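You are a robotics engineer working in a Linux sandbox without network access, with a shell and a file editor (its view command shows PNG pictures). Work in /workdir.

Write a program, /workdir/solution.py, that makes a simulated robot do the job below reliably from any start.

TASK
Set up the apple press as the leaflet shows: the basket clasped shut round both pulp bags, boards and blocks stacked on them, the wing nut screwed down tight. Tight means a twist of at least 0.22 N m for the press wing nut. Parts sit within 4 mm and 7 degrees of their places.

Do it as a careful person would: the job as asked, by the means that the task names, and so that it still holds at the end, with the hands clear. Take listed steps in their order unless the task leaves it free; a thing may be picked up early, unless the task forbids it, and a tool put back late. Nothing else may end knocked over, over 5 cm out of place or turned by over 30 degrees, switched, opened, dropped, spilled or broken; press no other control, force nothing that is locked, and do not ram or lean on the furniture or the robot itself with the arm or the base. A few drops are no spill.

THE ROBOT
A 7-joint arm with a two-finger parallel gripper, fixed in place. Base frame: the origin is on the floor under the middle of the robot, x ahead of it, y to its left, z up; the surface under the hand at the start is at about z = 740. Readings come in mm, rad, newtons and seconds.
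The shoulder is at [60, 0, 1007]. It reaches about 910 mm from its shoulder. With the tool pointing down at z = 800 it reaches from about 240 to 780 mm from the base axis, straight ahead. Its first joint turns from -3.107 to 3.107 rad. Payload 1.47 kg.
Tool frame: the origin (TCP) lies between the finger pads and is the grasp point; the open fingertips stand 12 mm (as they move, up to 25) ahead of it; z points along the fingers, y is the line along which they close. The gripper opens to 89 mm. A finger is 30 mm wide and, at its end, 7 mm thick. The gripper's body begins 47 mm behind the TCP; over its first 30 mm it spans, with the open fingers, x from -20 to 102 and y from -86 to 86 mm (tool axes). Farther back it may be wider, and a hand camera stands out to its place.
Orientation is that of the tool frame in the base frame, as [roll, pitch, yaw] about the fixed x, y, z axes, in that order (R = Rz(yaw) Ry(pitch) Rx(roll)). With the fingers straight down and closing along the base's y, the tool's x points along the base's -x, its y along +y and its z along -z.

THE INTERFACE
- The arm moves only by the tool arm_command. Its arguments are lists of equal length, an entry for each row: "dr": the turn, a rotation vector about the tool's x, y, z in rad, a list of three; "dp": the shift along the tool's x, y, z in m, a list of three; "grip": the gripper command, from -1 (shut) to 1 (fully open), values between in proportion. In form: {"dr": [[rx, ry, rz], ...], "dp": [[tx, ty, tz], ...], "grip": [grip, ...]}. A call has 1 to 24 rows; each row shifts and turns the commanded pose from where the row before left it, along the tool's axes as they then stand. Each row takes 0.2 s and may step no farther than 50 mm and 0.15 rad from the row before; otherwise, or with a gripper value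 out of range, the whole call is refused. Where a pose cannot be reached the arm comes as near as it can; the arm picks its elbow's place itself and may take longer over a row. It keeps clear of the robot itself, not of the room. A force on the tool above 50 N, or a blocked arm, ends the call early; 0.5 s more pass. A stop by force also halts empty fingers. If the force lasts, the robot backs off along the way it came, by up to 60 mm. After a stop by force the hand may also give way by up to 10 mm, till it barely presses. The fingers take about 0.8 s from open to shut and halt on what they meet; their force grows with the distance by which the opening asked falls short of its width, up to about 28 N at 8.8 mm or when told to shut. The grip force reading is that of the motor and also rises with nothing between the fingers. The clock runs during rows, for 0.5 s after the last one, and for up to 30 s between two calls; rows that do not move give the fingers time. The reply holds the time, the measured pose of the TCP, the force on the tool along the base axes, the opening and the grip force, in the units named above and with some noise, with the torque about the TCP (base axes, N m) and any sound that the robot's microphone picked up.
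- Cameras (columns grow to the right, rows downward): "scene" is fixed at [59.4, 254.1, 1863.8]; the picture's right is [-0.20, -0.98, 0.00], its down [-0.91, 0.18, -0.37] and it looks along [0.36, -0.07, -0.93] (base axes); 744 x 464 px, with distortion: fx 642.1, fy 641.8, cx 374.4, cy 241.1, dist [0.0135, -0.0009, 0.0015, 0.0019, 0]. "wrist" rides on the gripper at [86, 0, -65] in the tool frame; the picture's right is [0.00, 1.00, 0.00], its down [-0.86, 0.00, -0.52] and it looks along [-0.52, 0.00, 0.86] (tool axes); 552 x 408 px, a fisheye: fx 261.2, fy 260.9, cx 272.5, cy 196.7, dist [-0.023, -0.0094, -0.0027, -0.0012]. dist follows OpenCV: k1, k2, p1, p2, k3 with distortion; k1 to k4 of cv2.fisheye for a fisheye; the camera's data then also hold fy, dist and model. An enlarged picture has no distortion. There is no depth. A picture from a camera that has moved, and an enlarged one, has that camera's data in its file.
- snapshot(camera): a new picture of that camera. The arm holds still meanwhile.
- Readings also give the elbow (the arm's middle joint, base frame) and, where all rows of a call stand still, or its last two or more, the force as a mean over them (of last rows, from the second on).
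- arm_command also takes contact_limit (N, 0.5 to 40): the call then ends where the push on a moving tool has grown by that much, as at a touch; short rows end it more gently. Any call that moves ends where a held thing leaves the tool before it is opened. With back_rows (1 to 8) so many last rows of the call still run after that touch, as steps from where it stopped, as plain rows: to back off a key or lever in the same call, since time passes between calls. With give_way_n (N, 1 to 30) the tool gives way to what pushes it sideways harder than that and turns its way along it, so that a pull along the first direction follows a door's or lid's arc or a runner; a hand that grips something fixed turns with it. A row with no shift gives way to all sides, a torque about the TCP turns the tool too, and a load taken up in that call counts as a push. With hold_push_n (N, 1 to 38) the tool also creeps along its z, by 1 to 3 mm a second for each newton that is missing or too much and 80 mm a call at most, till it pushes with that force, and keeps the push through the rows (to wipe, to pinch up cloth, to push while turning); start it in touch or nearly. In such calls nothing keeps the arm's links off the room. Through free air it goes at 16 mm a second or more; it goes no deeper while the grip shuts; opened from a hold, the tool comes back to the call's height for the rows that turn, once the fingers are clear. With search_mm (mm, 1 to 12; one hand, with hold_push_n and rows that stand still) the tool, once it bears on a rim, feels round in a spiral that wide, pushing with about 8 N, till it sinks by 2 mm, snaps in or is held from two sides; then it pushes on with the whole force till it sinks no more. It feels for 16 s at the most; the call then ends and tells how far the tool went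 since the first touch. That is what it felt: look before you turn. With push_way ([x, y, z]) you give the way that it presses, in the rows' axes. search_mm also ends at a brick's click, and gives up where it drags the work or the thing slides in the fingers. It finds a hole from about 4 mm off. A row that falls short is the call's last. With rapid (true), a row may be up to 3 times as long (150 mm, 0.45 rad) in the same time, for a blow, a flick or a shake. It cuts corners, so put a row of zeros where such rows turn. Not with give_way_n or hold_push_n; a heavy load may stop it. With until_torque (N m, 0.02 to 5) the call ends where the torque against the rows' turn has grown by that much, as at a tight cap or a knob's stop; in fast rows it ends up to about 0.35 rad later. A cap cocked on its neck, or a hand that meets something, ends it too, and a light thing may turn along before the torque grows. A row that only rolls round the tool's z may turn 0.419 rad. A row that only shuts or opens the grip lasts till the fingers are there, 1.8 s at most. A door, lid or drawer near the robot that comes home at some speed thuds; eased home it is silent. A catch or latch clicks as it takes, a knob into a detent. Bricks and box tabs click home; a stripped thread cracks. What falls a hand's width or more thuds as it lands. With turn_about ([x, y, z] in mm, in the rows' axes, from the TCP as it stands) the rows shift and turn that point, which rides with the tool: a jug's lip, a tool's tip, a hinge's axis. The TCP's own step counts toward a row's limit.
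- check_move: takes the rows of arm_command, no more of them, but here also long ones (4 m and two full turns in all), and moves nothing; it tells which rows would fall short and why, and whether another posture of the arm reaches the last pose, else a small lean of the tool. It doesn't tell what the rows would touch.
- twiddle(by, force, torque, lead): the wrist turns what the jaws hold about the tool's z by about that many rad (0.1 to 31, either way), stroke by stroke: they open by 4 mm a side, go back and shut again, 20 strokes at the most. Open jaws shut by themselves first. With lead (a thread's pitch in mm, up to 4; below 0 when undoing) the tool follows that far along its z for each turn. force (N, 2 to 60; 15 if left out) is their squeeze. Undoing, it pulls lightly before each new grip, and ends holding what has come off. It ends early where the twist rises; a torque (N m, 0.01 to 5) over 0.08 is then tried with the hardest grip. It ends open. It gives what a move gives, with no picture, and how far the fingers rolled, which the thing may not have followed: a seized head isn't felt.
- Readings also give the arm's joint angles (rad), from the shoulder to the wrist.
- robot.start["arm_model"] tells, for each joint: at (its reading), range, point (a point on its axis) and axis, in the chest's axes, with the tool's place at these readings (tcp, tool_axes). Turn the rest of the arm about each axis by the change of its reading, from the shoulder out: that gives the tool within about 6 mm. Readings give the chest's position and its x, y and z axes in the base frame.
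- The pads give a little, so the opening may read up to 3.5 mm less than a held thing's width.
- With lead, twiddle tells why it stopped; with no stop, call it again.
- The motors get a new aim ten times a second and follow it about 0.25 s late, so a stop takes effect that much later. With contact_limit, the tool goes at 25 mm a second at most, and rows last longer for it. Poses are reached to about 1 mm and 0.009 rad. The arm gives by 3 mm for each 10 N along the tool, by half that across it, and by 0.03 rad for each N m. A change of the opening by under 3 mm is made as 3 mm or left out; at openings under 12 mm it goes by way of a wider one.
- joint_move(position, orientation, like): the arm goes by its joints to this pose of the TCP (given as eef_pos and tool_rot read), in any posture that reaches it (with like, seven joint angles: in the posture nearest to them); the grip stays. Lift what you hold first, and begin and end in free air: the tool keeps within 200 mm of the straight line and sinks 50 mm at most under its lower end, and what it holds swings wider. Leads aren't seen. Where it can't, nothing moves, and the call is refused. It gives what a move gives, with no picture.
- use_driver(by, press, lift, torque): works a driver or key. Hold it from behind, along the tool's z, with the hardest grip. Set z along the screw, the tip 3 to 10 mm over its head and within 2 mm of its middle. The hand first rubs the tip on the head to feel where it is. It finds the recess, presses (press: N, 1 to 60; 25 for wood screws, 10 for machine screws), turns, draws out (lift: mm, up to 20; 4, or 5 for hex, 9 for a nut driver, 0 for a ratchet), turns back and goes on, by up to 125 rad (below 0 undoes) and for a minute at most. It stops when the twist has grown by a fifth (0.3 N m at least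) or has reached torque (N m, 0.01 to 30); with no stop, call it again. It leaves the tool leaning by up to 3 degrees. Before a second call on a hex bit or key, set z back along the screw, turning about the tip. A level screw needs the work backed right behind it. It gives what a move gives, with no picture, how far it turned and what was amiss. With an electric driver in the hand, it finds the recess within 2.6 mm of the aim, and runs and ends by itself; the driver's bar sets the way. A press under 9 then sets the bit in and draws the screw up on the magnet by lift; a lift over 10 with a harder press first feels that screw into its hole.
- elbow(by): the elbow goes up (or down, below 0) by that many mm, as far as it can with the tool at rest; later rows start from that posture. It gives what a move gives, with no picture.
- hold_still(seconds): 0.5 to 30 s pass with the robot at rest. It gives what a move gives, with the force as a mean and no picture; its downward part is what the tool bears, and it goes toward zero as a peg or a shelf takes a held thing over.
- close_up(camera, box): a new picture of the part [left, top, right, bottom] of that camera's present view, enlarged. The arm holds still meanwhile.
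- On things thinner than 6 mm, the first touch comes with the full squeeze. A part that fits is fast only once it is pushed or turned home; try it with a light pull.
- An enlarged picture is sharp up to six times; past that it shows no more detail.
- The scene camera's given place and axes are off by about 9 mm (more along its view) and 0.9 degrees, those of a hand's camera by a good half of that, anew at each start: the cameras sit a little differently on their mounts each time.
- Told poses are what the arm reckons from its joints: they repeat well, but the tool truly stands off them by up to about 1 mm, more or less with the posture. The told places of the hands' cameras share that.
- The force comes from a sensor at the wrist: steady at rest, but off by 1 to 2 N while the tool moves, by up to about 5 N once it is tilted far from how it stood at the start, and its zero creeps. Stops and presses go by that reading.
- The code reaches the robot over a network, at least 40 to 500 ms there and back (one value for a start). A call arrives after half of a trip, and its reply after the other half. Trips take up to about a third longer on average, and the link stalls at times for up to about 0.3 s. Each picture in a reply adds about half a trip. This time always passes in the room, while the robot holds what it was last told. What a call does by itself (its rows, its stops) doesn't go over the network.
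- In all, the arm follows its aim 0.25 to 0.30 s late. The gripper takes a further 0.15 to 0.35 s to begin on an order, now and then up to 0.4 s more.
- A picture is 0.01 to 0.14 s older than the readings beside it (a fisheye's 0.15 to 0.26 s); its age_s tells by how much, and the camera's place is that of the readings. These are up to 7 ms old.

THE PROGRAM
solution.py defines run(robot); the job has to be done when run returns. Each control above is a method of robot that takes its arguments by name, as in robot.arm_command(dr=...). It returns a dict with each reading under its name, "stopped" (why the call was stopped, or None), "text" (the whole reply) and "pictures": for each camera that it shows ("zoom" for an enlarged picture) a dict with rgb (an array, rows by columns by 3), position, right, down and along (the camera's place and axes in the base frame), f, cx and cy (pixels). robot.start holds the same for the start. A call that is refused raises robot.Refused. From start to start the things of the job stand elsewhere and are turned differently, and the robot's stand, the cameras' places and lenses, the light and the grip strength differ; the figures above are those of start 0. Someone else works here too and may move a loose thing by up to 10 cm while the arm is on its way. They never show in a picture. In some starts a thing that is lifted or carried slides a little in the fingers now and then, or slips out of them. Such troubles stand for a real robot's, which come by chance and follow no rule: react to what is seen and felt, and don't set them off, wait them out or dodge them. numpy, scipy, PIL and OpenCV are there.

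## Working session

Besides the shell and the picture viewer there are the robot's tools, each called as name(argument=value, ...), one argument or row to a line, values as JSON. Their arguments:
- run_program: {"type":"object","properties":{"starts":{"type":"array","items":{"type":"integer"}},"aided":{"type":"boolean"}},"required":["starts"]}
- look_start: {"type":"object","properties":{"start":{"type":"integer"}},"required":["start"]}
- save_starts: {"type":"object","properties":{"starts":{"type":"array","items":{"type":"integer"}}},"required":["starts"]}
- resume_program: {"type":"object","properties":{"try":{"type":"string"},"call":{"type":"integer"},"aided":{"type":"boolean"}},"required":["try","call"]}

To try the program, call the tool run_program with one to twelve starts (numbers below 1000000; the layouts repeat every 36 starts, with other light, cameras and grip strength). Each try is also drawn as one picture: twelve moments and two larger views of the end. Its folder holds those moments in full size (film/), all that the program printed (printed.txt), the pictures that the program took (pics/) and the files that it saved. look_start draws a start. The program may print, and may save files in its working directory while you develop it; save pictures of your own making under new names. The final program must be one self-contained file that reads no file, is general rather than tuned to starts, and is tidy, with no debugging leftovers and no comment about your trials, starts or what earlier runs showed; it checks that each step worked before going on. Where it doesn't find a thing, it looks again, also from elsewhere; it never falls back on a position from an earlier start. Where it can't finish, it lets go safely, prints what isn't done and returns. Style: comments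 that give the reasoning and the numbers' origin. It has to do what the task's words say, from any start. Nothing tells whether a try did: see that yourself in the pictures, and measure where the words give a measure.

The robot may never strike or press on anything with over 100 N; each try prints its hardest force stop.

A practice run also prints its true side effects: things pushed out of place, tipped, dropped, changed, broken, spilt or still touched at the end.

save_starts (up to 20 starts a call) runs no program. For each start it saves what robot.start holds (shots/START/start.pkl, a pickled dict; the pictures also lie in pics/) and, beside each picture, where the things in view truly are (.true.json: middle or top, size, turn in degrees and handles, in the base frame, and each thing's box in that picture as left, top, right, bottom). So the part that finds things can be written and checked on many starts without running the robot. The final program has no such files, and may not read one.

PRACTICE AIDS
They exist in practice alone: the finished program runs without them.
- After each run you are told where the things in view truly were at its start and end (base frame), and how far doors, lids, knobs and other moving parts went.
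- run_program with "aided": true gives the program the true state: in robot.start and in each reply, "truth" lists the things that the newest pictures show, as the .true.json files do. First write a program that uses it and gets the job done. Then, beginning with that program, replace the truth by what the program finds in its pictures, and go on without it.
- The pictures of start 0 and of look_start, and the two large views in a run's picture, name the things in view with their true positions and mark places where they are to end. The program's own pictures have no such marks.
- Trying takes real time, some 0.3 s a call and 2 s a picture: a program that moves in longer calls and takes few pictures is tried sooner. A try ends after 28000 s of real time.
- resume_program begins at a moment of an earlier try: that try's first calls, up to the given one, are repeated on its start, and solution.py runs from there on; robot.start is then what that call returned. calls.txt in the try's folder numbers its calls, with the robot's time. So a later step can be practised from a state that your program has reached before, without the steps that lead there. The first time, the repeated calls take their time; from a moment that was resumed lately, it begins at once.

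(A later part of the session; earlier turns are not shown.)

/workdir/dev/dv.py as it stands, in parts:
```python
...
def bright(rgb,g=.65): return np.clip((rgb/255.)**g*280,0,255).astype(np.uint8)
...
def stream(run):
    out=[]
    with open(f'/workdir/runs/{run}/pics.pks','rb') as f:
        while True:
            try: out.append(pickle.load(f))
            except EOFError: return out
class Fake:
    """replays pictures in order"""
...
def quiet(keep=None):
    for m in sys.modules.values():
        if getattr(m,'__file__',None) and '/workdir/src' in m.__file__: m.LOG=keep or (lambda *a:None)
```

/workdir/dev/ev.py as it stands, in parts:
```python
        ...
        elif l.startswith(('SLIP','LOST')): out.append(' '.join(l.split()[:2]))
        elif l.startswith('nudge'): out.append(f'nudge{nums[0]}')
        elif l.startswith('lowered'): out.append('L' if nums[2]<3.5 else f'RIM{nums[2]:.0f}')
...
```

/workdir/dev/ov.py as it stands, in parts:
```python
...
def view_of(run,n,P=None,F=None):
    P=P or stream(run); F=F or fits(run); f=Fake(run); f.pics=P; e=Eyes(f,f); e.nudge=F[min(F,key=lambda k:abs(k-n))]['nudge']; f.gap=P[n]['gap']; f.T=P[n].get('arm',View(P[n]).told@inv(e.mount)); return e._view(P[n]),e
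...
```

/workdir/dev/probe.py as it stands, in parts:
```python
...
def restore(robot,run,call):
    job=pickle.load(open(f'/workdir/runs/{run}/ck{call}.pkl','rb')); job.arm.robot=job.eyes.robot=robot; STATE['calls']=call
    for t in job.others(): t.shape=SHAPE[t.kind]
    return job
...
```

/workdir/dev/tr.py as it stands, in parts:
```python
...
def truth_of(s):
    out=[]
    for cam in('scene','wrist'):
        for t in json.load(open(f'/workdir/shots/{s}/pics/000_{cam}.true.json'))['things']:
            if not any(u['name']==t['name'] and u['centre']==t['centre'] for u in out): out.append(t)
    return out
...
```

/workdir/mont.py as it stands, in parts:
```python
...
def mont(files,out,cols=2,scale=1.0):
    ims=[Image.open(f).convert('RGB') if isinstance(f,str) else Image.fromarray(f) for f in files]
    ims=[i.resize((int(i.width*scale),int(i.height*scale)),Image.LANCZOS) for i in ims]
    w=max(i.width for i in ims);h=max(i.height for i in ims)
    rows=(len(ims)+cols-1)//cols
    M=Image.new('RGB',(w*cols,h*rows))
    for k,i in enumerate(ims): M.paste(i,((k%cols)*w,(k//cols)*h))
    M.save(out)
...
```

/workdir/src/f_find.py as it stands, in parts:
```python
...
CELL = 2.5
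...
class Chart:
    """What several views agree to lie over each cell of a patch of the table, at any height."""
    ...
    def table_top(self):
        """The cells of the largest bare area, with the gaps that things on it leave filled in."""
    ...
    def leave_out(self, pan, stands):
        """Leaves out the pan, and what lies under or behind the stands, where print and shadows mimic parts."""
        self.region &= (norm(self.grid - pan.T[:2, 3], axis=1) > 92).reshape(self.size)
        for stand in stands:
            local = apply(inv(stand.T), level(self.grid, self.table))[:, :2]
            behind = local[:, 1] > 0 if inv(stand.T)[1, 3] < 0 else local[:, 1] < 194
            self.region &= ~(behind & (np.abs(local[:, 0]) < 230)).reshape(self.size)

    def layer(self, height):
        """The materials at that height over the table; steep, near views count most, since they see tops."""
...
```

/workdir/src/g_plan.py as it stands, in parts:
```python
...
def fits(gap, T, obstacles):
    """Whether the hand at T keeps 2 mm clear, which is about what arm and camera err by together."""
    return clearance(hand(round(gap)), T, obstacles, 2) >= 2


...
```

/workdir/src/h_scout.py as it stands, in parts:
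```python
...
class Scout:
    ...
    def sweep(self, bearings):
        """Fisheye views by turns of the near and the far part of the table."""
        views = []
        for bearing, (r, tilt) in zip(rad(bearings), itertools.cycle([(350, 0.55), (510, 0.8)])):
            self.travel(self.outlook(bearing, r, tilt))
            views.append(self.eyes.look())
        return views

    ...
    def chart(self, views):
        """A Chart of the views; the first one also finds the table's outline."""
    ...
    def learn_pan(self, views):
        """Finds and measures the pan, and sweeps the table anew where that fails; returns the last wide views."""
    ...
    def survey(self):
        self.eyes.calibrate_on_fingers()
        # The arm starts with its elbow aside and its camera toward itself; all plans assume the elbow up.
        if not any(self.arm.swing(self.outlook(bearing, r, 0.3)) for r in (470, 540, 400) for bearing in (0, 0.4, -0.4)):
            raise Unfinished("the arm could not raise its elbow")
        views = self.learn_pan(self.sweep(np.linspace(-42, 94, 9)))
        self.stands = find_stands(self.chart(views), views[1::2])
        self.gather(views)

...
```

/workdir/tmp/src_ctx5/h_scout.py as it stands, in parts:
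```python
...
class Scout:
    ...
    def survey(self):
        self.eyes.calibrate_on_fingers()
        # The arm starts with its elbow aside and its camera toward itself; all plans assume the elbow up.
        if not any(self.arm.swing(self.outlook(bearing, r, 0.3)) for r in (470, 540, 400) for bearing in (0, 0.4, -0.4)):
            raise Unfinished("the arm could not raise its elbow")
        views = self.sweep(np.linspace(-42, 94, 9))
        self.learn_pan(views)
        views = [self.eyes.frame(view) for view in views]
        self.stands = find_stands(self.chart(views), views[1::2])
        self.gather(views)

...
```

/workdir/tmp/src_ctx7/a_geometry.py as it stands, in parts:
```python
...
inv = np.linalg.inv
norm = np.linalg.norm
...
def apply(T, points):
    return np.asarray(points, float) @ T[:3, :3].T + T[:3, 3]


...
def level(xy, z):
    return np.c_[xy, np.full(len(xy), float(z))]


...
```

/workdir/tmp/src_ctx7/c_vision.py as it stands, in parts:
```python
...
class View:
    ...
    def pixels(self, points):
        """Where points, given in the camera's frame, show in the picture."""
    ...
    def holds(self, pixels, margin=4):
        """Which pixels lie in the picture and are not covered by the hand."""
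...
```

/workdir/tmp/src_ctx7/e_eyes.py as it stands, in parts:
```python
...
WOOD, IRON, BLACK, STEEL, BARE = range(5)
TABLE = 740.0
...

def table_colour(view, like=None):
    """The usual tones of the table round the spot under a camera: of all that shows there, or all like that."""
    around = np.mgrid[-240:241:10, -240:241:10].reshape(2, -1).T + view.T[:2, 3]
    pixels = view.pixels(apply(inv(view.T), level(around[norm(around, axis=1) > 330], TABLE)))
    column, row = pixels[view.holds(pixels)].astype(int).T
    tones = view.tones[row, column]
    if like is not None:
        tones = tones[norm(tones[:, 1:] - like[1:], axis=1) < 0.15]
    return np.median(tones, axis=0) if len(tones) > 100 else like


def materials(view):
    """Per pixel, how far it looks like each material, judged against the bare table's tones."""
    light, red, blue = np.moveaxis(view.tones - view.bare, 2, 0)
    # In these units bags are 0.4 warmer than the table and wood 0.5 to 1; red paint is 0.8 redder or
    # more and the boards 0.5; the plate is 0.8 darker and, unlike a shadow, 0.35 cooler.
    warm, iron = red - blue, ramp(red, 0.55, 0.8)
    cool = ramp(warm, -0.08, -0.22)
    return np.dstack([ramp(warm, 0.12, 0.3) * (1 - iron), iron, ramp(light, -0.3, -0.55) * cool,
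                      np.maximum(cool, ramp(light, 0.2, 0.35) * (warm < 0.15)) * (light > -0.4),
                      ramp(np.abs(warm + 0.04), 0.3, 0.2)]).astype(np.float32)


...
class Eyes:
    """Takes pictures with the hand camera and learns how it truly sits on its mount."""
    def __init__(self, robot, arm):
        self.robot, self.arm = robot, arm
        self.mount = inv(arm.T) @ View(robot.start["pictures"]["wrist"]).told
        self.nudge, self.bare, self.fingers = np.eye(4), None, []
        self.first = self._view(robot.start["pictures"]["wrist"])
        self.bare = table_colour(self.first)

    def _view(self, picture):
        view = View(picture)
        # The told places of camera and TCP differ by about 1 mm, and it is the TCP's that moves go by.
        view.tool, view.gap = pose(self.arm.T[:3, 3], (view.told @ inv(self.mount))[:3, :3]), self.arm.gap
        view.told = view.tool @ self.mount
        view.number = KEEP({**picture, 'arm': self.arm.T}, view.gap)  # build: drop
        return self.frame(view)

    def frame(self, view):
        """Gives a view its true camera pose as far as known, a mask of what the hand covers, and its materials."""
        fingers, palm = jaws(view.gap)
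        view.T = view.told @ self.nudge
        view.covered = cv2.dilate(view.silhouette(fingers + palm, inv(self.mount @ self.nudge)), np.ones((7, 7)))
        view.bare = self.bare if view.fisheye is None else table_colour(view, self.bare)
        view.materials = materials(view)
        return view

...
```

run_program(
  starts=[5,1,6,7],
  aided=true,
)

```text
start 5: the program ran to its end; ended at 1152 s after 494 calls; force stops 0; side effects: none; picture: runs/032_start5/film.png
truly, at the start (base frame, mm): press pan middle [410.0, 428.0, 847.0], turned -135.0 degrees; basket half middle [180.0, 512.0, 787.0], turned -39.0 degrees; steel clasp middle [682.0, 255.0, 769.0], turned -62.0 degrees; half-moon board middle [161.0, 399.0, 747.0], turned -29.0 degrees; basket half middle [271.0, 652.0, 787.0], turned 117.0 degrees; steel clasp middle [706.0, 211.0, 769.0], turned -62.0 degrees; half-moon board middle [-18.0, 581.0, 747.0], turned 75.0 degrees; press block middle [413.0, 237.0, 750.0], turned -136.0 degrees; press block middle [498.0, 158.0, 750.0], turned -22.0 degrees; press block middle [622.0, 106.0, 750.0], turned 124.0 degrees; press block middle [836.0, 125.0, 750.0], turned -179.0 degrees; thrust plate middle [530.0, 294.0, 748.0], turned -102.0 degrees; press wing nut middle [273.0, 264.0, 752.0], turned 156.0 degrees
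truly, at the end (base frame, mm): press pan middle [410.0, 428.0, 847.0], turned -135.0 degrees; basket half middle [393.0, 444.0, 829.0], turned 45.0 degrees; steel clasp middle [366.0, 370.0, 863.0], turned 45.0 degrees; apple pulp bag middle [397.0, 443.0, 826.0], turned 46.0 degrees; half-moon board middle [394.0, 442.0, 877.0], turned 45.0 degrees; basket half middle [440.0, 400.0, 829.0], turned -134.0 degrees; steel clasp middle [467.0, 473.0, 863.0], turned 48.0 degrees; apple pulp bag middle [439.0, 402.0, 826.0], turned -138.0 degrees; half-moon board middle [439.0, 400.0, 879.0], turned -136.0 degrees; press block middle [432.0, 436.0, 896.0], turned 134.0 degrees; press block middle [401.0, 407.0, 898.0], turned -44.0 degrees; press block middle [622.0, 106.0, 750.0], turned 124.0 degrees; press block middle [836.0, 125.0, 750.0], turned -179.0 degrees; thrust plate middle [530.0, 294.0, 748.0], turned -102.0 degrees; press wing nut middle [273.0, 264.0, 752.0], turned 156.0 degrees
Stopped, since a block was not found.
FINAL half(-1,1,0,0d) clasp(0,1,0,0d) bag(1,-1,0,1d) board(-1,0,0,0d) half(-1,1,0,1d) clasp(0,1,0,3d) bag(-2,0,0,-3d) board(-1,1,2,-1d) block(0,-1,2,-1d) block(0,-1,4,1d)!! block(78,348,-164,79d)!! block(-87,485,-164,-44d)!! plate(10,171,-184,0d)!! nut(213,10,-200,0d)!!
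Not done: 2 x block not in place
Not done: 1 x plate not in place
Not done: 1 x nut not in place

start 1: the program ran to its end; ended at 1241 s after 504 calls; force stops 0; side effects: none; picture: runs/032_start1/film.png
truly, at the start (base frame, mm): press pan middle [389.0, 531.0, 847.0], turned -45.0 degrees; basket half middle [189.0, 625.0, 787.0], turned -29.0 degrees; steel clasp middle [615.0, 281.0, 769.0], turned -27.0 degrees; apple pulp bag middle [173.0, 824.0, 784.0], turned 51.0 degrees; half-moon board middle [257.0, 368.0, 747.0], turned -38.0 degrees; basket half middle [248.0, 716.0, 787.0], turned -40.0 degrees; steel clasp middle [660.0, 258.0, 769.0], turned -27.0 degrees; apple pulp bag middle [31.0, 661.0, 784.0], turned 58.0 degrees; half-moon board middle [85.0, 540.0, 747.0], turned 154.0 degrees; press block middle [591.0, 168.0, 750.0], turned -126.0 degrees; press block middle [546.0, 327.0, 750.0], turned -117.0 degrees; press block middle [339.0, 391.0, 750.0], turned -45.0 degrees; press block middle [731.0, 154.0, 750.0], turned 122.0 degrees; thrust plate middle [538.0, 441.0, 748.0], turned 121.0 degrees; press wing nut middle [412.0, 245.0, 752.0], turned 99.0 degrees
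truly, at the end (base frame, mm): press pan middle [389.0, 531.0, 847.0], turned -45.0 degrees; basket half middle [373.0, 515.0, 829.0], turned 135.0 degrees; steel clasp middle [446.0, 487.0, 863.0], turned -43.0 degrees; apple pulp bag middle [374.0, 518.0, 826.0], turned 135.0 degrees; half-moon board middle [372.0, 517.0, 877.0], turned 134.0 degrees; basket half middle [418.0, 560.0, 829.0], turned -45.0 degrees; steel clasp middle [344.0, 588.0, 863.0], turned 132.0 degrees; apple pulp bag middle [414.0, 560.0, 826.0], turned -45.0 degrees; half-moon board middle [418.0, 559.0, 877.0], turned -45.0 degrees; press block middle [382.0, 522.0, 914.0], turned 133.0 degrees; press block middle [410.0, 523.0, 894.0], turned -135.0 degrees; press block middle [381.0, 554.0, 894.0], turned -135.0 degrees; press block middle [411.0, 552.0, 914.0], turned -45.0 degrees; thrust plate middle [395.0, 538.0, 932.0], turned -106.0 degrees; press wing nut middle [396.0, 537.0, 952.0], turned 153.0 degrees
FINAL half(0,1,0,0d) clasp(-1,0,0,2d) bag(1,-1,0,0d) board(2,0,0,-1d) half(0,1,0,0d) clasp(0,1,0,-3d) bag(-3,-1,0,0d) board(1,1,0,0d) block(-1,-1,0,-2d) block(0,0,0,0d) block(1,-2,0,0d) block(1,0,0,0d) plate(-1,0,0,0d) nut(1,0,0,0d)

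start 6: the program ran to its end; ended at 1132 s after 487 calls; force stops 0; side effects: none; picture: runs/032_start6/film.png
truly, at the start (base frame, mm): press pan middle [477.0, 438.0, 847.0], turned -47.0 degrees; basket half middle [281.0, 516.0, 787.0], turned -54.0 degrees; steel clasp middle [686.0, 125.0, 769.0], turned -12.0 degrees; apple pulp bag middle [251.0, 708.0, 784.0], turned 57.0 degrees; half-moon board middle [171.0, 471.0, 747.0], turned -66.0 degrees; basket half middle [385.0, 622.0, 787.0], turned -23.0 degrees; steel clasp middle [735.0, 115.0, 769.0], turned -12.0 degrees; apple pulp bag middle [141.0, 648.0, 784.0], turned -54.0 degrees; half-moon board middle [20.0, 674.0, 747.0], turned 59.0 degrees; press block middle [570.0, 311.0, 750.0], turned -64.0 degrees; press block middle [652.0, 228.0, 750.0], turned 175.0 degrees; press block middle [520.0, 230.0, 750.0], turned 98.0 degrees; press block middle [788.0, 183.0, 750.0], turned -29.0 degrees; thrust plate middle [354.0, 302.0, 748.0], turned 35.0 degrees; press wing nut middle [597.0, 55.0, 752.0], turned 127.0 degrees
truly, at the end (base frame, mm): press pan middle [477.0, 438.0, 847.0], turned -47.0 degrees; basket half middle [508.0, 467.0, 829.0], turned -47.0 degrees; steel clasp middle [533.0, 393.0, 863.0], turned -49.0 degrees; apple pulp bag middle [462.0, 427.0, 826.0], turned 133.0 degrees; half-moon board middle [461.0, 424.0, 877.0], turned 133.0 degrees; basket half middle [460.0, 423.0, 829.0], turned 133.0 degrees; steel clasp middle [436.0, 498.0, 863.0], turned -48.0 degrees; apple pulp bag middle [507.0, 468.0, 826.0], turned -47.0 degrees; half-moon board middle [507.0, 468.0, 877.0], turned -47.0 degrees; press block middle [469.0, 461.0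, 894.0], turned 43.0 degrees; press block middle [469.0, 431.0, 914.0], turned -47.0 degrees; press block middle [499.0, 430.0, 894.0], turned -138.0 degrees; press block middle [499.0, 460.0, 914.0], turned 132.0 degrees; thrust plate middle [484.0, 445.0, 932.0], turned 169.0 degrees; press wing nut middle [484.0, 444.0, 952.0], turned -51.0 degrees
FINAL half(0,2,0,0d) clasp(-1,1,0,-2d) bag(2,-3,0,0d) board(1,0,0,0d) half(1,1,0,0d) clasp(0,-2,0,-1d) bag(-1,3,0,0d) board(-1,3,0,0d) block(1,-1,0,0d) block(0,-1,0,0d) block(0,2,0,-1d) block(-1,1,0,-1d) plate(0,1,0,0d) nut(0,0,0,0d)

start 7: the program ran to its end; ended at 1330 s after 499 calls; force stops 0; side effects: none; picture: runs/032_start7/film.png
truly, at the start (base frame, mm): press pan middle [551.0, -50.0, 847.0], turned -90.0 degrees; basket half middle [407.0, 104.0, 787.0], turned 7.0 degrees; steel clasp middle [545.0, -467.0, 769.0], turned -56.0 degrees; apple pulp bag middle [619.0, 352.0, 784.0], turned -135.0 degrees; half-moon board middle [375.0, 250.0, 747.0], turned -69.0 degrees; basket half middle [605.0, 192.0, 787.0], turned 84.0 degrees; steel clasp middle [573.0, -508.0, 769.0], turned -56.0 degrees; apple pulp bag middle [509.0, 350.0, 784.0], turned -98.0 degrees; half-moon board middle [334.0, 394.0, 747.0], turned -113.0 degrees; press block middle [302.0, -1.0, 750.0], turned 51.0 degrees; press block middle [542.0, -247.0, 750.0], turned 77.0 degrees; press block middle [374.0, -57.0, 750.0], turned -91.0 degrees; press block middle [591.0, -357.0, 750.0], turned 55.0 degrees; thrust plate middle [364.0, -212.0, 748.0], turned 37.0 degrees; press wing nut middle [368.0, -387.0, 752.0], turned 35.0 degrees
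truly, at the end (base frame, mm): press pan middle [551.0, -50.0, 847.0], turned -90.0 degrees; basket half middle [592.0, -50.0, 829.0], turned -91.0 degrees; steel clasp middle [560.0, -121.0, 863.0], turned 89.0 degrees; apple pulp bag middle [532.0, -51.0, 826.0], turned 89.0 degrees; half-moon board middle [592.0, -50.0, 877.0], turned -91.0 degrees; basket half middle [528.0, -50.0, 829.0], turned 90.0 degrees; steel clasp middle [560.0, 22.0, 863.0], turned -91.0 degrees; apple pulp bag middle [591.0, -50.0, 826.0], turned -90.0 degrees; half-moon board middle [530.0, -49.0, 877.0], turned 90.0 degrees; press block middle [582.0, -52.0, 914.0], turned 90.0 degrees; press block middle [560.0, -28.0, 894.0], turned -179.0 degrees; press block middle [561.0, -69.0, 894.0], turned 179.0 degrees; press block middle [539.0, -49.0, 914.0], turned -90.0 degrees; thrust plate middle [561.0, -51.0, 932.0], turned -56.0 degrees; press wing nut middle [560.0, -50.0, 952.0], turned 89.0 degrees
FINAL half(0,1,0,-1d) clasp(-1,0,0,-1d) bag(-1,-2,0,-1d) board(0,2,0,-1d) half(0,1,0,0d) clasp(0,0,0,-1d) bag(0,1,0,0d) board(1,0,0,0d) block(2,1,0,0d) block(1,0,0,1d) block(-2,1,0,-1d) block(1,0,0,0d) plate(1,1,0,0d) nut(0,0,0,0d)
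```

```bash
cd /workdir; sed -i "s/out.append(f'nudge{nums\[0\]}')/out.append('nudge-'+l.split()[1])/" dev/ev.py; python dev/ev.py 032_start5 032_start1 032_start6 032_start7; grep -n "found\|passed" runs/032_start5/log.txt | cut -c1-110
```

```text
032_start5 PAN PAN PAN |basket hh (1,-1,0,0d s0.6) |basket hh (-2,0,0,0d s0.5) |clasp H(1,-1,-3d s0.56) h (0,0,1,1d s0.4) |clasp hh (1,1,-1,-1d s0.3) 
|bag sight c0.44 s0.63 hh (-2,-2,1,-3d s0.7) nudge-bag (2,1,0,-1d s0.5) nudge-bag (-2,-1,-1,-3d s0.6) nudge-bag (0,2,0,-3d s0.6) 
FETCH bag sight c0.41 s0.79 sight c0.46 s0.59 |bag sight c0.45 s0.63 hh (0,-4,1,1d s0.6) nudge-bag (1,-1,0,1d s0.6) (1,0,0,5d s0.5) nudge-clasp (0,0,1,0d s0.5) (0,0,0,2d s0.6) |board sight c0.0 s0.06 LOST board |board hh (-1,-2,1,0d s0.7) |board hh (1,0,2,-1d s0.6) (0,0,0,-1d s0.5) (0,0,0,2d s0.6) 
|block sight c0.0 s0.08 LOST block |block hh (2,1,2,-1d s0.7) hh (-1,0,2,0d s0.7) |block hh RIM4 h RIM4 h RIM4 h RIM4 hh RIM4 hh RIM4 hh RIM4 hh (-1,4,4,1d s0.7) hh RIM4 h RIM4 (0,2,3,1d s0.7) hh (-1,0,4,1d s0.7)
032_start1 PAN PAN PAN |basket hh (0,2,0,0d s0.6) |basket hh (0,-1,0,0d s0.6) |clasp H(2,-1,-3d s0.59) h (-1,0,0,0d s0.6) |clasp hh (2,0,3,1d s0.5) 
|bag hh (2,0,0,-1d s0.6) nudge-bag (2,2,0,-1d s0.6) |bag hh (-3,1,0,0d s0.6) (-1,0,0,2d s0.6) (1,0,0,2d s0.6) |board hh (-1,1,1,-1d s0.8) |board hh (0,0,0,0d s0.7) (-1,0,0,2d s0.6) (0,0,0,3d s0.4) nudge-clasp (0,0,-1,-2d s0.6) 
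|block hh (-1,1,0,0d s0.8) |block hh (-1,0,0,0d s0.7) |block hh (0,1,-1,0d s0.7) |block sight c0.38 s0.75 hh (0,0,-1,0d s0.6) 
|plate hh RIM27 h (0,-1,-1,0d s0.7) |nut hh sssssssssss 0.12 0.11 0.12 0.16 0.14 0.18 0.24 0.22 0.21 0.21 0.23 0.32 0.25 0.32 0.37 (0,0,0,1d s0.7)
032_start6 PAN PAN PAN |basket hh (1,1,-1,0d s0.6) |basket hh (0,0,0,1d s0.6) |clasp hh (-1,0,0,0d s0.5) |clasp hh (-1,1,2,0d s0.5) 
|bag hh (4,-1,0,0d s0.6) nudge-bag (2,3,0,0d s0.6) |bag hh (3,0,0,0d s0.6) nudge-bag (1,3,1,0d s0.6) (0,1,0,-1d s0.6) (1,0,-1,0d s0.4) |board hh (0,0,0,1d s0.8) |board hh (0,1,1,0d s0.7) (0,1,0,-2d s0.6) (0,1,0,-1d s0.5) 
|block hh (-1,0,0,0d s0.7) |block hh (0,0,0,0d s0.7) |block hh (1,-1,0,0d s0.7) |block hh (0,1,0,0d s0.6) 
|plate hh (0,0,-1,0d s0.6) |nut hh sssssssssss 0.06 0.09 0.09 0.11 0.13 0.15 0.13 0.16 0.15 0.15 0.2 0.21 0.21 0.2 0.25 0.28 0.35 (0,0,0,1d s0.7)
032_start7 PAN PAN PAN |basket H(0,0,3d s0.62) h (0,0,0,0d s0.6) |basket hh (0,0,0,0d s0.6) |clasp H(3,1,-3d s0.67) h (0,-1,1,0d s0.5) |clasp H(1,1,-3d s0.61) h (0,-1,1,0d s0.5) 
|bag hh (0,-3,0,0d s0.6) nudge-bag (-1,0,0,0d s0.6) |bag hh (1,2,0,-1d s0.6) nudge-bag (1,-1,-1,-1d s0.6) (0,0,0,-1d s0.6) (0,-1,0,-1d s0.5) |board hh (0,0,0,-1d s0.8) |board hh (2,2,0,0d s0.8) (0,2,0,-1d s0.6) (0,0,0,-2d s0.5) 
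|block hh (0,0,-1,0d s0.8) |block hh (-2,-1,0,0d s0.7) hh (-1,1,0,0d s0.7) |block hh (1,0,-1,0d s0.6) |block hh (0,1,0,0d s0.7) 
|plate hh (0,1,-1,0d s0.7) |nut hh sssssssssss 0.12 0.12 0.15 0.14 0.18 0.17 0.25 0.29 0.27 0.29 0.31 0.41 (0,0,-1,1d s0.8)
16:  found pan [418.4 424.6 866.4] -1 lean 0 [80.6 38.8] 1.08
33:  found board [160.5 402.2 746.5] -29 lean 0 [95.4 71.6] 1.46
34:  found board [-18.5 582.9 746.5] 75 lean 0 [91.1 60.7] 1.34
35:  found block [415.3 239.6 749.5] -136 lean 0 [75.1 63.3] 1.19
36:  found bag [ 84.3 826.  785.3] 26 lean 0 [78.3 55.3] 1.17
37:  found bag [106.8 675.2 785.3] -128 lean 0 [75.2 53.5] 1.13
38:  found basket [180.  514.2 787. ] -40 lean 0 [87.2 35.3] 1.12
39:  found plate [533.2 295.6 748. ] 1 lean 0 [74.5 53.1] 1.12
40:  found holder [696.8 236.2 752. ] -63 lean 0 [69.7 56.7] 1.09
41:  found basket [271.4 655.4 787. ] 117 lean 0 [81.4 31.5] 1.04
42:  found nut [272.3 267.9 752. ] -24 lean 0 [67.6 49.8] 1.02
43:  found block [500.6 159.  749.5] -23 lean 0 [54.8 61.9] 0.98
283:  found block [437.9 251.4 749.5] -23 lean 0 [84.2 21.5] 0.99
284:  found bag [131.2 611.1 785.3] 3 lean 0 [61.9 50.1] 0.97
285:  found block [560.7 352.2 749.5] 172 lean 0 [56.5 37.2] 0.83
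374:  found board [198.1 447.5 746.5] -27 lean 0 [88.6 59.4] 1.3
375:  passed board [568.1 414.6 746.5] -36 lean 0 [67.1 44.8] 0.98
470:  passed block [297.7 388.6 749.5] 66 lean 0 [63.6  4.2] 0.66
```

View /workdir/runs/032_start5/film.png

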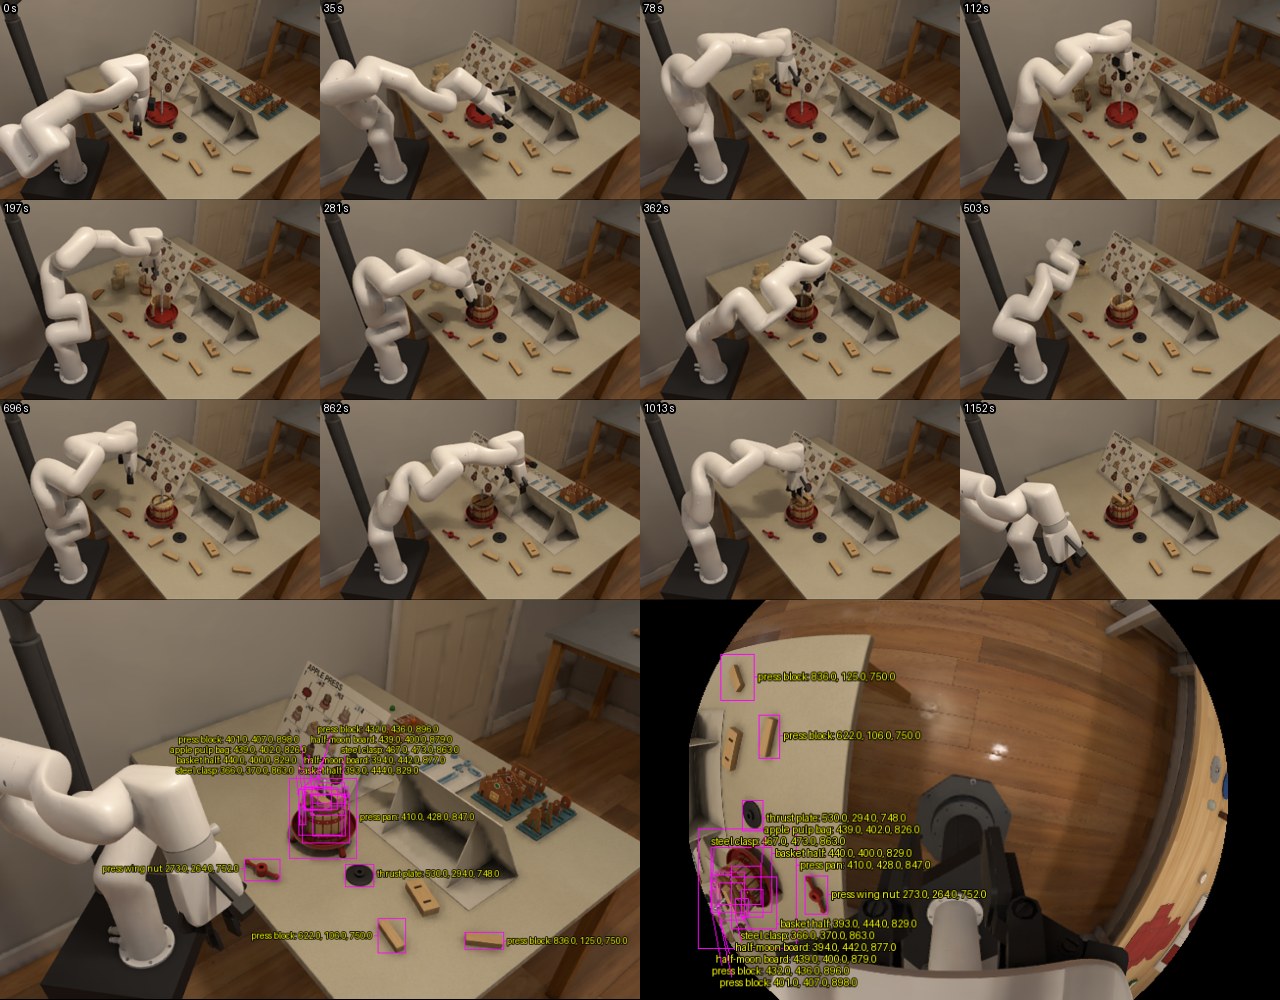

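```bash
cd /workdir; cat > dev/t25.py <<'E'
from dv import *
import i_job,probe,ov,glob,re
from i_job import *
quiet(print)
run=sys.argv[1]; P=stream(run); F=ov.fits(run); ns=eval(sys.argv[2])
c=min(int(re.findall(r'ck(\d+)',f)[0]) for f in glob.glob(f'/workdir/runs/{run}/ck*.pkl'))
job=probe.restore(None,run,c)
views=[ov.view_of(run,n,P,F)[0] for n in ns]
print([(n,v.fisheye is not None,v.bare.round(2)) for n,v in zip(ns,views)][:9])
ch=job.chart(views); ch.leave_out(job.pan,job.stands)
L=ch.layer(20); im=np.dstack([L[...,WOOD],L[...,IRON]+.25*ch.region,L[...,BLACK]+.25*ch.region]).clip(0,1)
im=cv2.resize((im[::-1,::-1]*255).astype(np.uint8),None,fx=1.2,fy=1.2)
mont([im]+[bright(v.rgb,.8) for v in views[:3]],'/workdir/tmp/a.png',2)
E
cd dev; OMP_NUM_THREADS=1 python t25.py 032_start5 "range(4,13)"
```

```text
[(4, True, array([ 4.9,  0.4, -0.6], dtype=float32)), (5, True, array([ 4.9,  0.4, -0.6], dtype=float32)), (6, True, array([ 4.7,  0.5, -0.6], dtype=float32)), (7, True, array([ 4.9,  0.4, -0.6], dtype=float32)), (8, True, array([ 4.9,  0.4, -0.6], dtype=float32)), (9, True, array([ 4.7,  0.3, -0.5], dtype=float32)), (10, True, array([ 4.8,  0.4, -0.5], dtype=float32)), (11, True, array([ 4.5,  0.3, -0.5], dtype=float32)), (12, True, array([ 4.6,  0.3, -0.5], dtype=float32))]
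```

View /workdir/tmp/a.png

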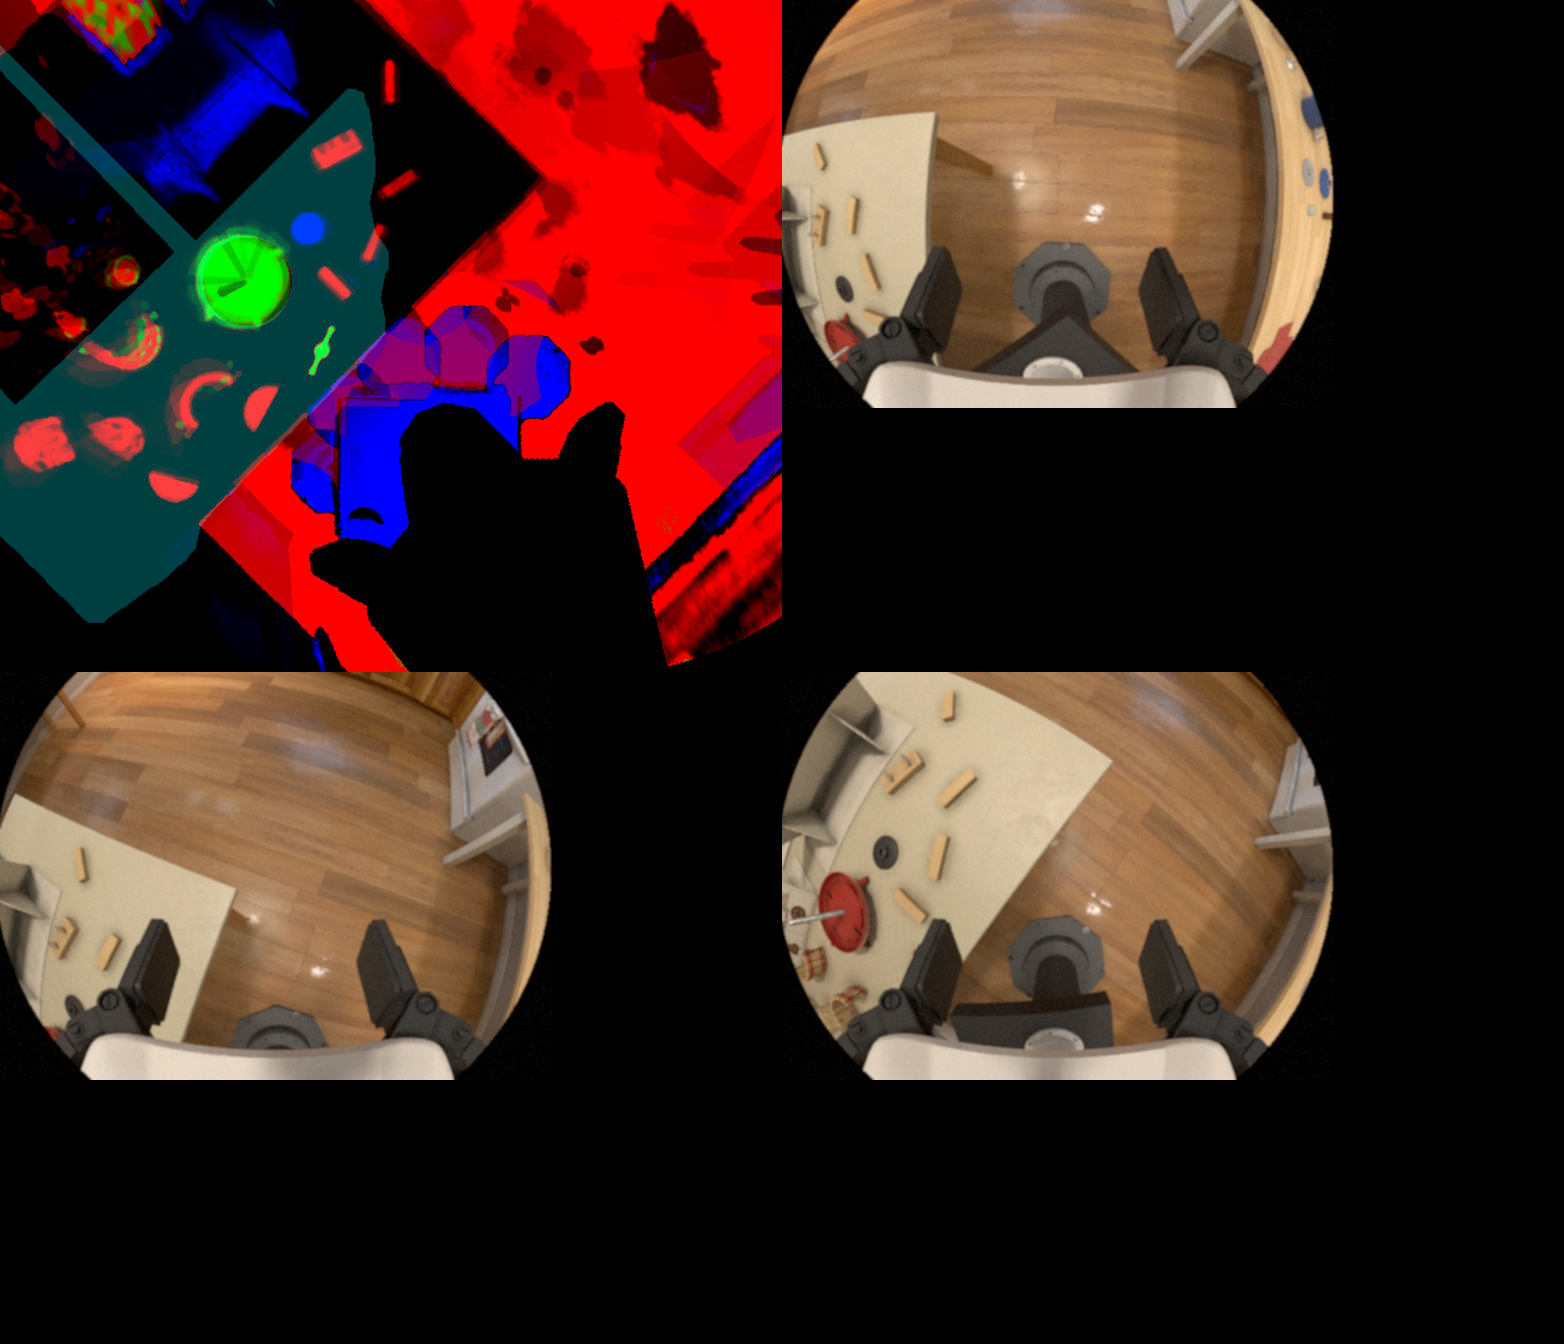

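```bash
cd /workdir/dev; cat > t26.py <<'E'
from dv import *
import i_job,probe,ov,glob,re
from i_job import *
quiet()
run=sys.argv[1]; P=stream(run); F=ov.fits(run)
c=min(int(re.findall(r'ck(\d+)',f)[0]) for f in glob.glob(f'/workdir/runs/{run}/ck*.pkl'))
job=probe.restore(None,run,c); print('bare0',job.eyes.bare)
spots=np.array([[600,0],[750,50],[470,100],[200,300],[50,500],[0,750],[330,300]],float)
np.set_printoptions(precision=2)
for n in [0]+list(range(4,13)):
    v=ov.view_of(run,n,P,F)[0]; out=[]
    for s in spots:
        px=v.pixels(apply(inv(v.T),level(np.mgrid[-15:16:5,-15:16:5].reshape(2,-1).T+s,740))); ok=v.holds(px)
        if ok.sum()>30: c_,r=px[ok].astype(int).T; t=np.median(v.tones[r,c_],0); out.append('%.1f %.2f %.2f'%tuple(t))
        else: out.append(' '*14)
    print(n,'%.1f %.2f %.2f'%tuple(v.bare),'|',' | '.join(out))
E
OMP_NUM_THREADS=1 python t26.py 032_start5
```

```text
bare0 [ 4.9  0.4 -0.6]
0 4.9 0.45 -0.55 | 5.2 0.22 -0.43 | 5.2 0.23 -0.44 | 5.2 0.23 -0.43 | 5.1 0.25 -0.51 |                |                | 5.1 0.25 -0.48
4 4.9 0.45 -0.55 | 5.1 0.23 -0.44 | 5.1 0.22 -0.44 | 5.1 0.23 -0.47 |                |                |                |               
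5 4.9 0.45 -0.55 |                | 5.1 0.23 -0.47 |                |                |                |                |               
6 4.7 0.46 -0.58 | 5.1 0.22 -0.43 | 5.1 0.22 -0.46 | 5.1 0.23 -0.47 |                |                |                | 4.9 0.25 -0.51
7 4.9 0.45 -0.55 | 5.1 0.22 -0.42 | 5.1 0.22 -0.44 | 4.9 0.24 -0.49 |                |                |                |               
8 4.9 0.45 -0.55 | 5.2 0.22 -0.42 | 5.2 0.22 -0.44 | 5.2 0.22 -0.41 |                | 4.9 0.26 -0.52 | 4.8 0.37 -0.72 | 5.0 0.26 -0.51
9 4.7 0.33 -0.52 |                | 5.1 0.22 -0.43 |                |                |                | 4.7 0.30 -0.57 | 4.9 0.25 -0.49
10 4.8 0.37 -0.53 | 5.2 0.21 -0.43 | 5.2 0.22 -0.44 | 5.2 0.22 -0.43 | 5.0 0.26 -0.49 | 5.0 0.27 -0.51 | 5.0 0.27 -0.51 | 5.2 0.25 -0.45
11 4.5 0.33 -0.54 |                |                |                |                | 4.8 0.26 -0.51 | 4.8 0.27 -0.52 |               
12 4.6 0.35 -0.54 |                |                |                | 5.1 0.23 -0.42 | 4.9 0.25 -0.52 | 4.9 0.27 -0.51 | 5.0 0.24 -0.45
```

```bash
cd /workdir/dev; python - <<'E'
import cv2,numpy as np
ims=[cv2.resize(cv2.imread(f'/workdir/shots/{s}/pics/000_wrist.png'),None,fx=.36,fy=.36,interpolation=cv2.INTER_AREA) for s in range(24)]
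cv2.imwrite('/workdir/tmp/a.png',np.vstack([np.hstack(ims[k:k+6]) for k in range(0,24,6)]))
E
```

```text
(no output)
```

View /workdir/tmp/a.png

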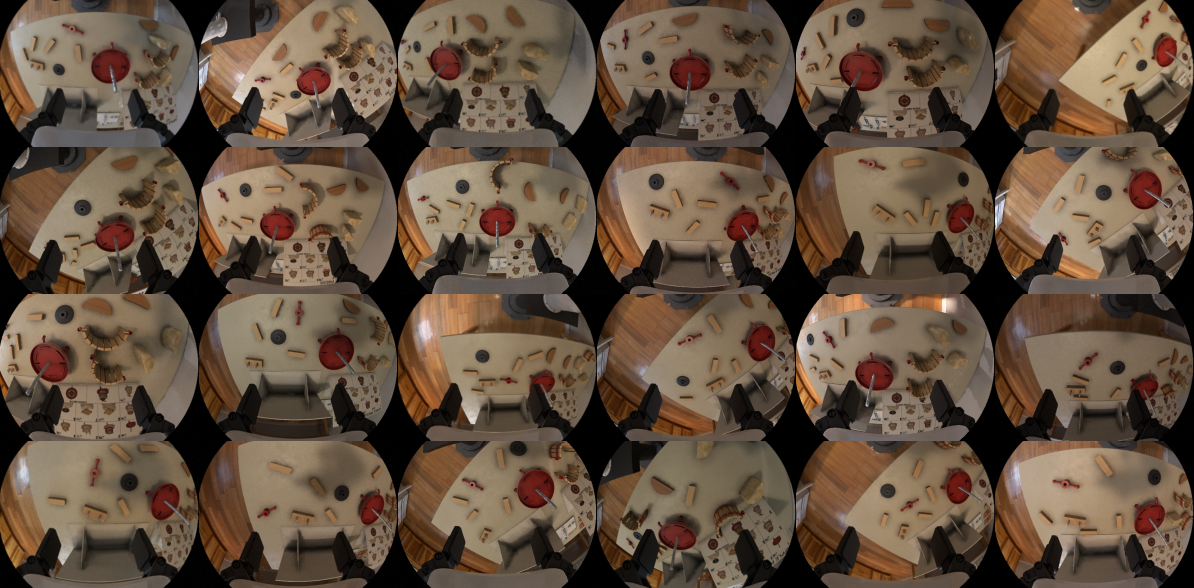

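```bash
cd /workdir; python - <<'E'
p='src/e_eyes.py'; s=open(p).read()
a=s.index('def table_colour('); b=s.index('def materials(')
s=s[:a]+'''def table_colour(views, like=None):
    """The usual tones of the table round the spots under the camera, of all that shows there in a colour like that."""
    tones = []
    for view in views:
        around = np.mgrid[-240:241:10, -240:241:10].reshape(2, -1).T + view.T[:2, 3]
        pixels = view.pixels(apply(inv(view.T), level(around[norm(around, axis=1) > 330], TABLE)))
        column, row = pixels[view.holds(pixels)].astype(int).T
        tones.append(view.tones[row, column])
    tones = np.concatenate(tones)
    if like is None:
        # The table is less red than the floor beside it and than nearly all things on it.
        like = np.median(tones[tones[:, 1] < np.percentile(tones[:, 1], 40)], axis=0)
    tones = tones[norm(tones[:, 1:] - like[1:], axis=1) < 0.15]
    return np.median(tones, axis=0) if len(tones) > 100 else like


'''+s[b:]
s=s.replace('table_colour(self.first)','table_colour([self.first])').replace('table_colour(view, self.bare)','table_colour([view], self.bare)')
open(p,'w').write(s)
p='src/h_scout.py'; s=open(p).read()
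s=s.replace('''        views = self.learn_pan(self.sweep(np.linspace(-42, 94, 9)))
''','''        views = self.sweep(np.linspace(-42, 94, 9))
        self.eyes.bare = table_colour(views)
        views = self.learn_pan([self.eyes.frame(view) for view in views])
''')
open(p,'w').write(s)
E
cd dev; cat > t27.py <<'E'
from dv import *
import i_job,probe,ov,glob,re
from i_job import *
from tr import truth_of
quiet(); np.set_printoptions(precision=2); ims=[]
for run in sys.argv[1:]:
    P=stream(run)[:13]; F=ov.fits(run); f=Fake(run); f.pics=P; e=Eyes(f,f); e.nudge=F[min(F)]['nudge']; b0=e.bare; views=[]
    for n in range(4,13): f.gap=P[n]['gap']; f.T=P[n]['arm']; views.append(e._view(P[n]))
    e.bare=table_colour(views); views=[e.frame(v) for v in views]
    spots=np.array([v.T[:2,3] for v in views]); ch=Chart(views,740,spots.min(0)-430,spots.max(0)+430); top=ch.table_top()
    tr=truth_of(int(run.split('start')[1])); d=cv2.distanceTransform(top.astype(np.uint8),cv2.DIST_L2,5)*CELL
    print(run,b0,e.bare,'spread',np.ptp([v.bare for v in views],axis=0),'inland',min(d[tuple(((np.array(t['centre'][:2])-ch.low)/CELL).astype(int))] for t in tr).round())
    L=ch.layer(20); im=np.dstack([L[...,WOOD],L[...,IRON]+.25*top,L[...,BLACK]+.25*top]).clip(0,1); ims.append(cv2.resize((im[::-1,::-1]*255).astype(np.uint8),None,fx=.5,fy=.5,interpolation=cv2.INTER_AREA))
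mont(ims,'/workdir/tmp/a.png',4)
E
OMP_NUM_THREADS=1 python t27.py 032_start5 032_start1 032_start6 032_start7 024_start15 031_start3 030_start18 025_start23 2>&1 | tail -9;  grep -n "== board" -A60 ../runs/032_start5/log.txt | grep "==\|lowered\|seated\|#" | cut -c1-150 | sed -n 1,22p
```

```text
032_start5 [ 5.16  0.23 -0.45] [ 5.01  0.25 -0.48] spread [0.34 0.05 0.07] inland 70.0
032_start1 [ 5.03  0.26 -0.38] [ 5.06  0.26 -0.39] spread [0.3  0.06 0.12] inland 82.0
032_start6 [ 4.87  0.21 -0.39] [ 4.91  0.21 -0.4 ] spread [0.32 0.06 0.08] inland 95.0
032_start7 [ 4.89  0.32 -0.44] [ 4.87  0.31 -0.44] spread [0.36 0.05 0.04] inland 40.0
024_start15 [ 4.81  0.27 -0.4 ] [ 4.77  0.28 -0.4 ] spread [0.38 0.08 0.07] inland 60.0
031_start3 [ 4.68  0.3  -0.36] [ 4.73  0.28 -0.36] spread [0.39 0.05 0.04] inland 65.0
030_start18 [ 4.94  0.21 -0.39] [ 4.78  0.26 -0.44] spread [0.47 0.08 0.08] inland 55.0
025_start23 [ 5.05  0.27 -0.36] [ 4.81  0.32 -0.41] spread [0.41 0.05 0.06] inland 45.0
358:== board cost 0.9 drop 3 [-29.   8.] [45.3  8. ] [-28.3  30.   29.3]
363-    #83 err board [ 2.8 -0.2  0. ] y-0.3 lean 0.0/0
366-    #84 err board [-35.3 -48.3   0. ] y0.3 lean 0.0/0
377:== board cost 0.9 drop 3 [-26.7   8. ] [45.3  8. ] [-28.3  30.   29.3]
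383-    #88 err board [3.4 1.2 0. ] y-0.0 lean 0.0/0
386-    #89 err board [0.6 1.4 0. ] y-0.2 lean 0.0/0
391-    #90 err board [0.3 1.3 0. ] y-0.5 lean 0.1/0
398-    #92 err board [ 1.4 -0.1 -0.2] y0.1 lean 0.4/0 pan [0.8 0.2 0. ] y0.5 lean 0.0/0
402-    #93 err board [1.  0.6 0.5] y-0.0 lean 0.1/0 pan [0.3 0.3 0.8] y0.5 lean 0.0/0
405-  lowered [-0.1 -0.7 -1.4] drop 3.1 False
410-  seated [-1.  -1.7  0.6  0.2  1.3 -0.1] 0.70 n681
411-    #95 err board [1.5 0.7 1. ] y0.1 lean 1.3/0 pan [1.7 1.1 0.4] y0.3 lean 0.0/0
413:== board cost 1.4 drop 4 [-105.1   -8. ] [44.9 -8. ] [-28.3  30.   29.3]
419-    #96 err board [ 0.7 -0.6  0. ] y-0.4 lean 0.0/0
422-    #97 err board [1.  1.4 0. ] y-0.3 lean 0.0/0
427-    #98 err board [1.  2.1 0.1] y0.1 lean 0.0/0
434-    #100 err board [-0.  -0.7  0.9] y-0.6 lean 0.3/0 pan [0.4 0.2 0.1] y0.2 lean 0.0/0
438-    #101 err board [ 0.7 -0.1  1.2] y0.4 lean 0.2/0 pan [0.9 0.2 0.7] y0.3 lean 0.0/0
441-  lowered [0.4 0.8 1.1] drop 3.8 False
446-  seated [ 0.7  0.2  1.7 -1.6  0.5 -0.8] 0.59 n675
447-    #103 err board [1.5 0.3 0.6] y0.2 lean 1.7/5 pan [1.4 1.  0.9] y0.4 lean 0.0/0
450-  seated [ 0.4 -0.5 -0.4  0.8 -0.5 -0.6] 0.53 n667
```

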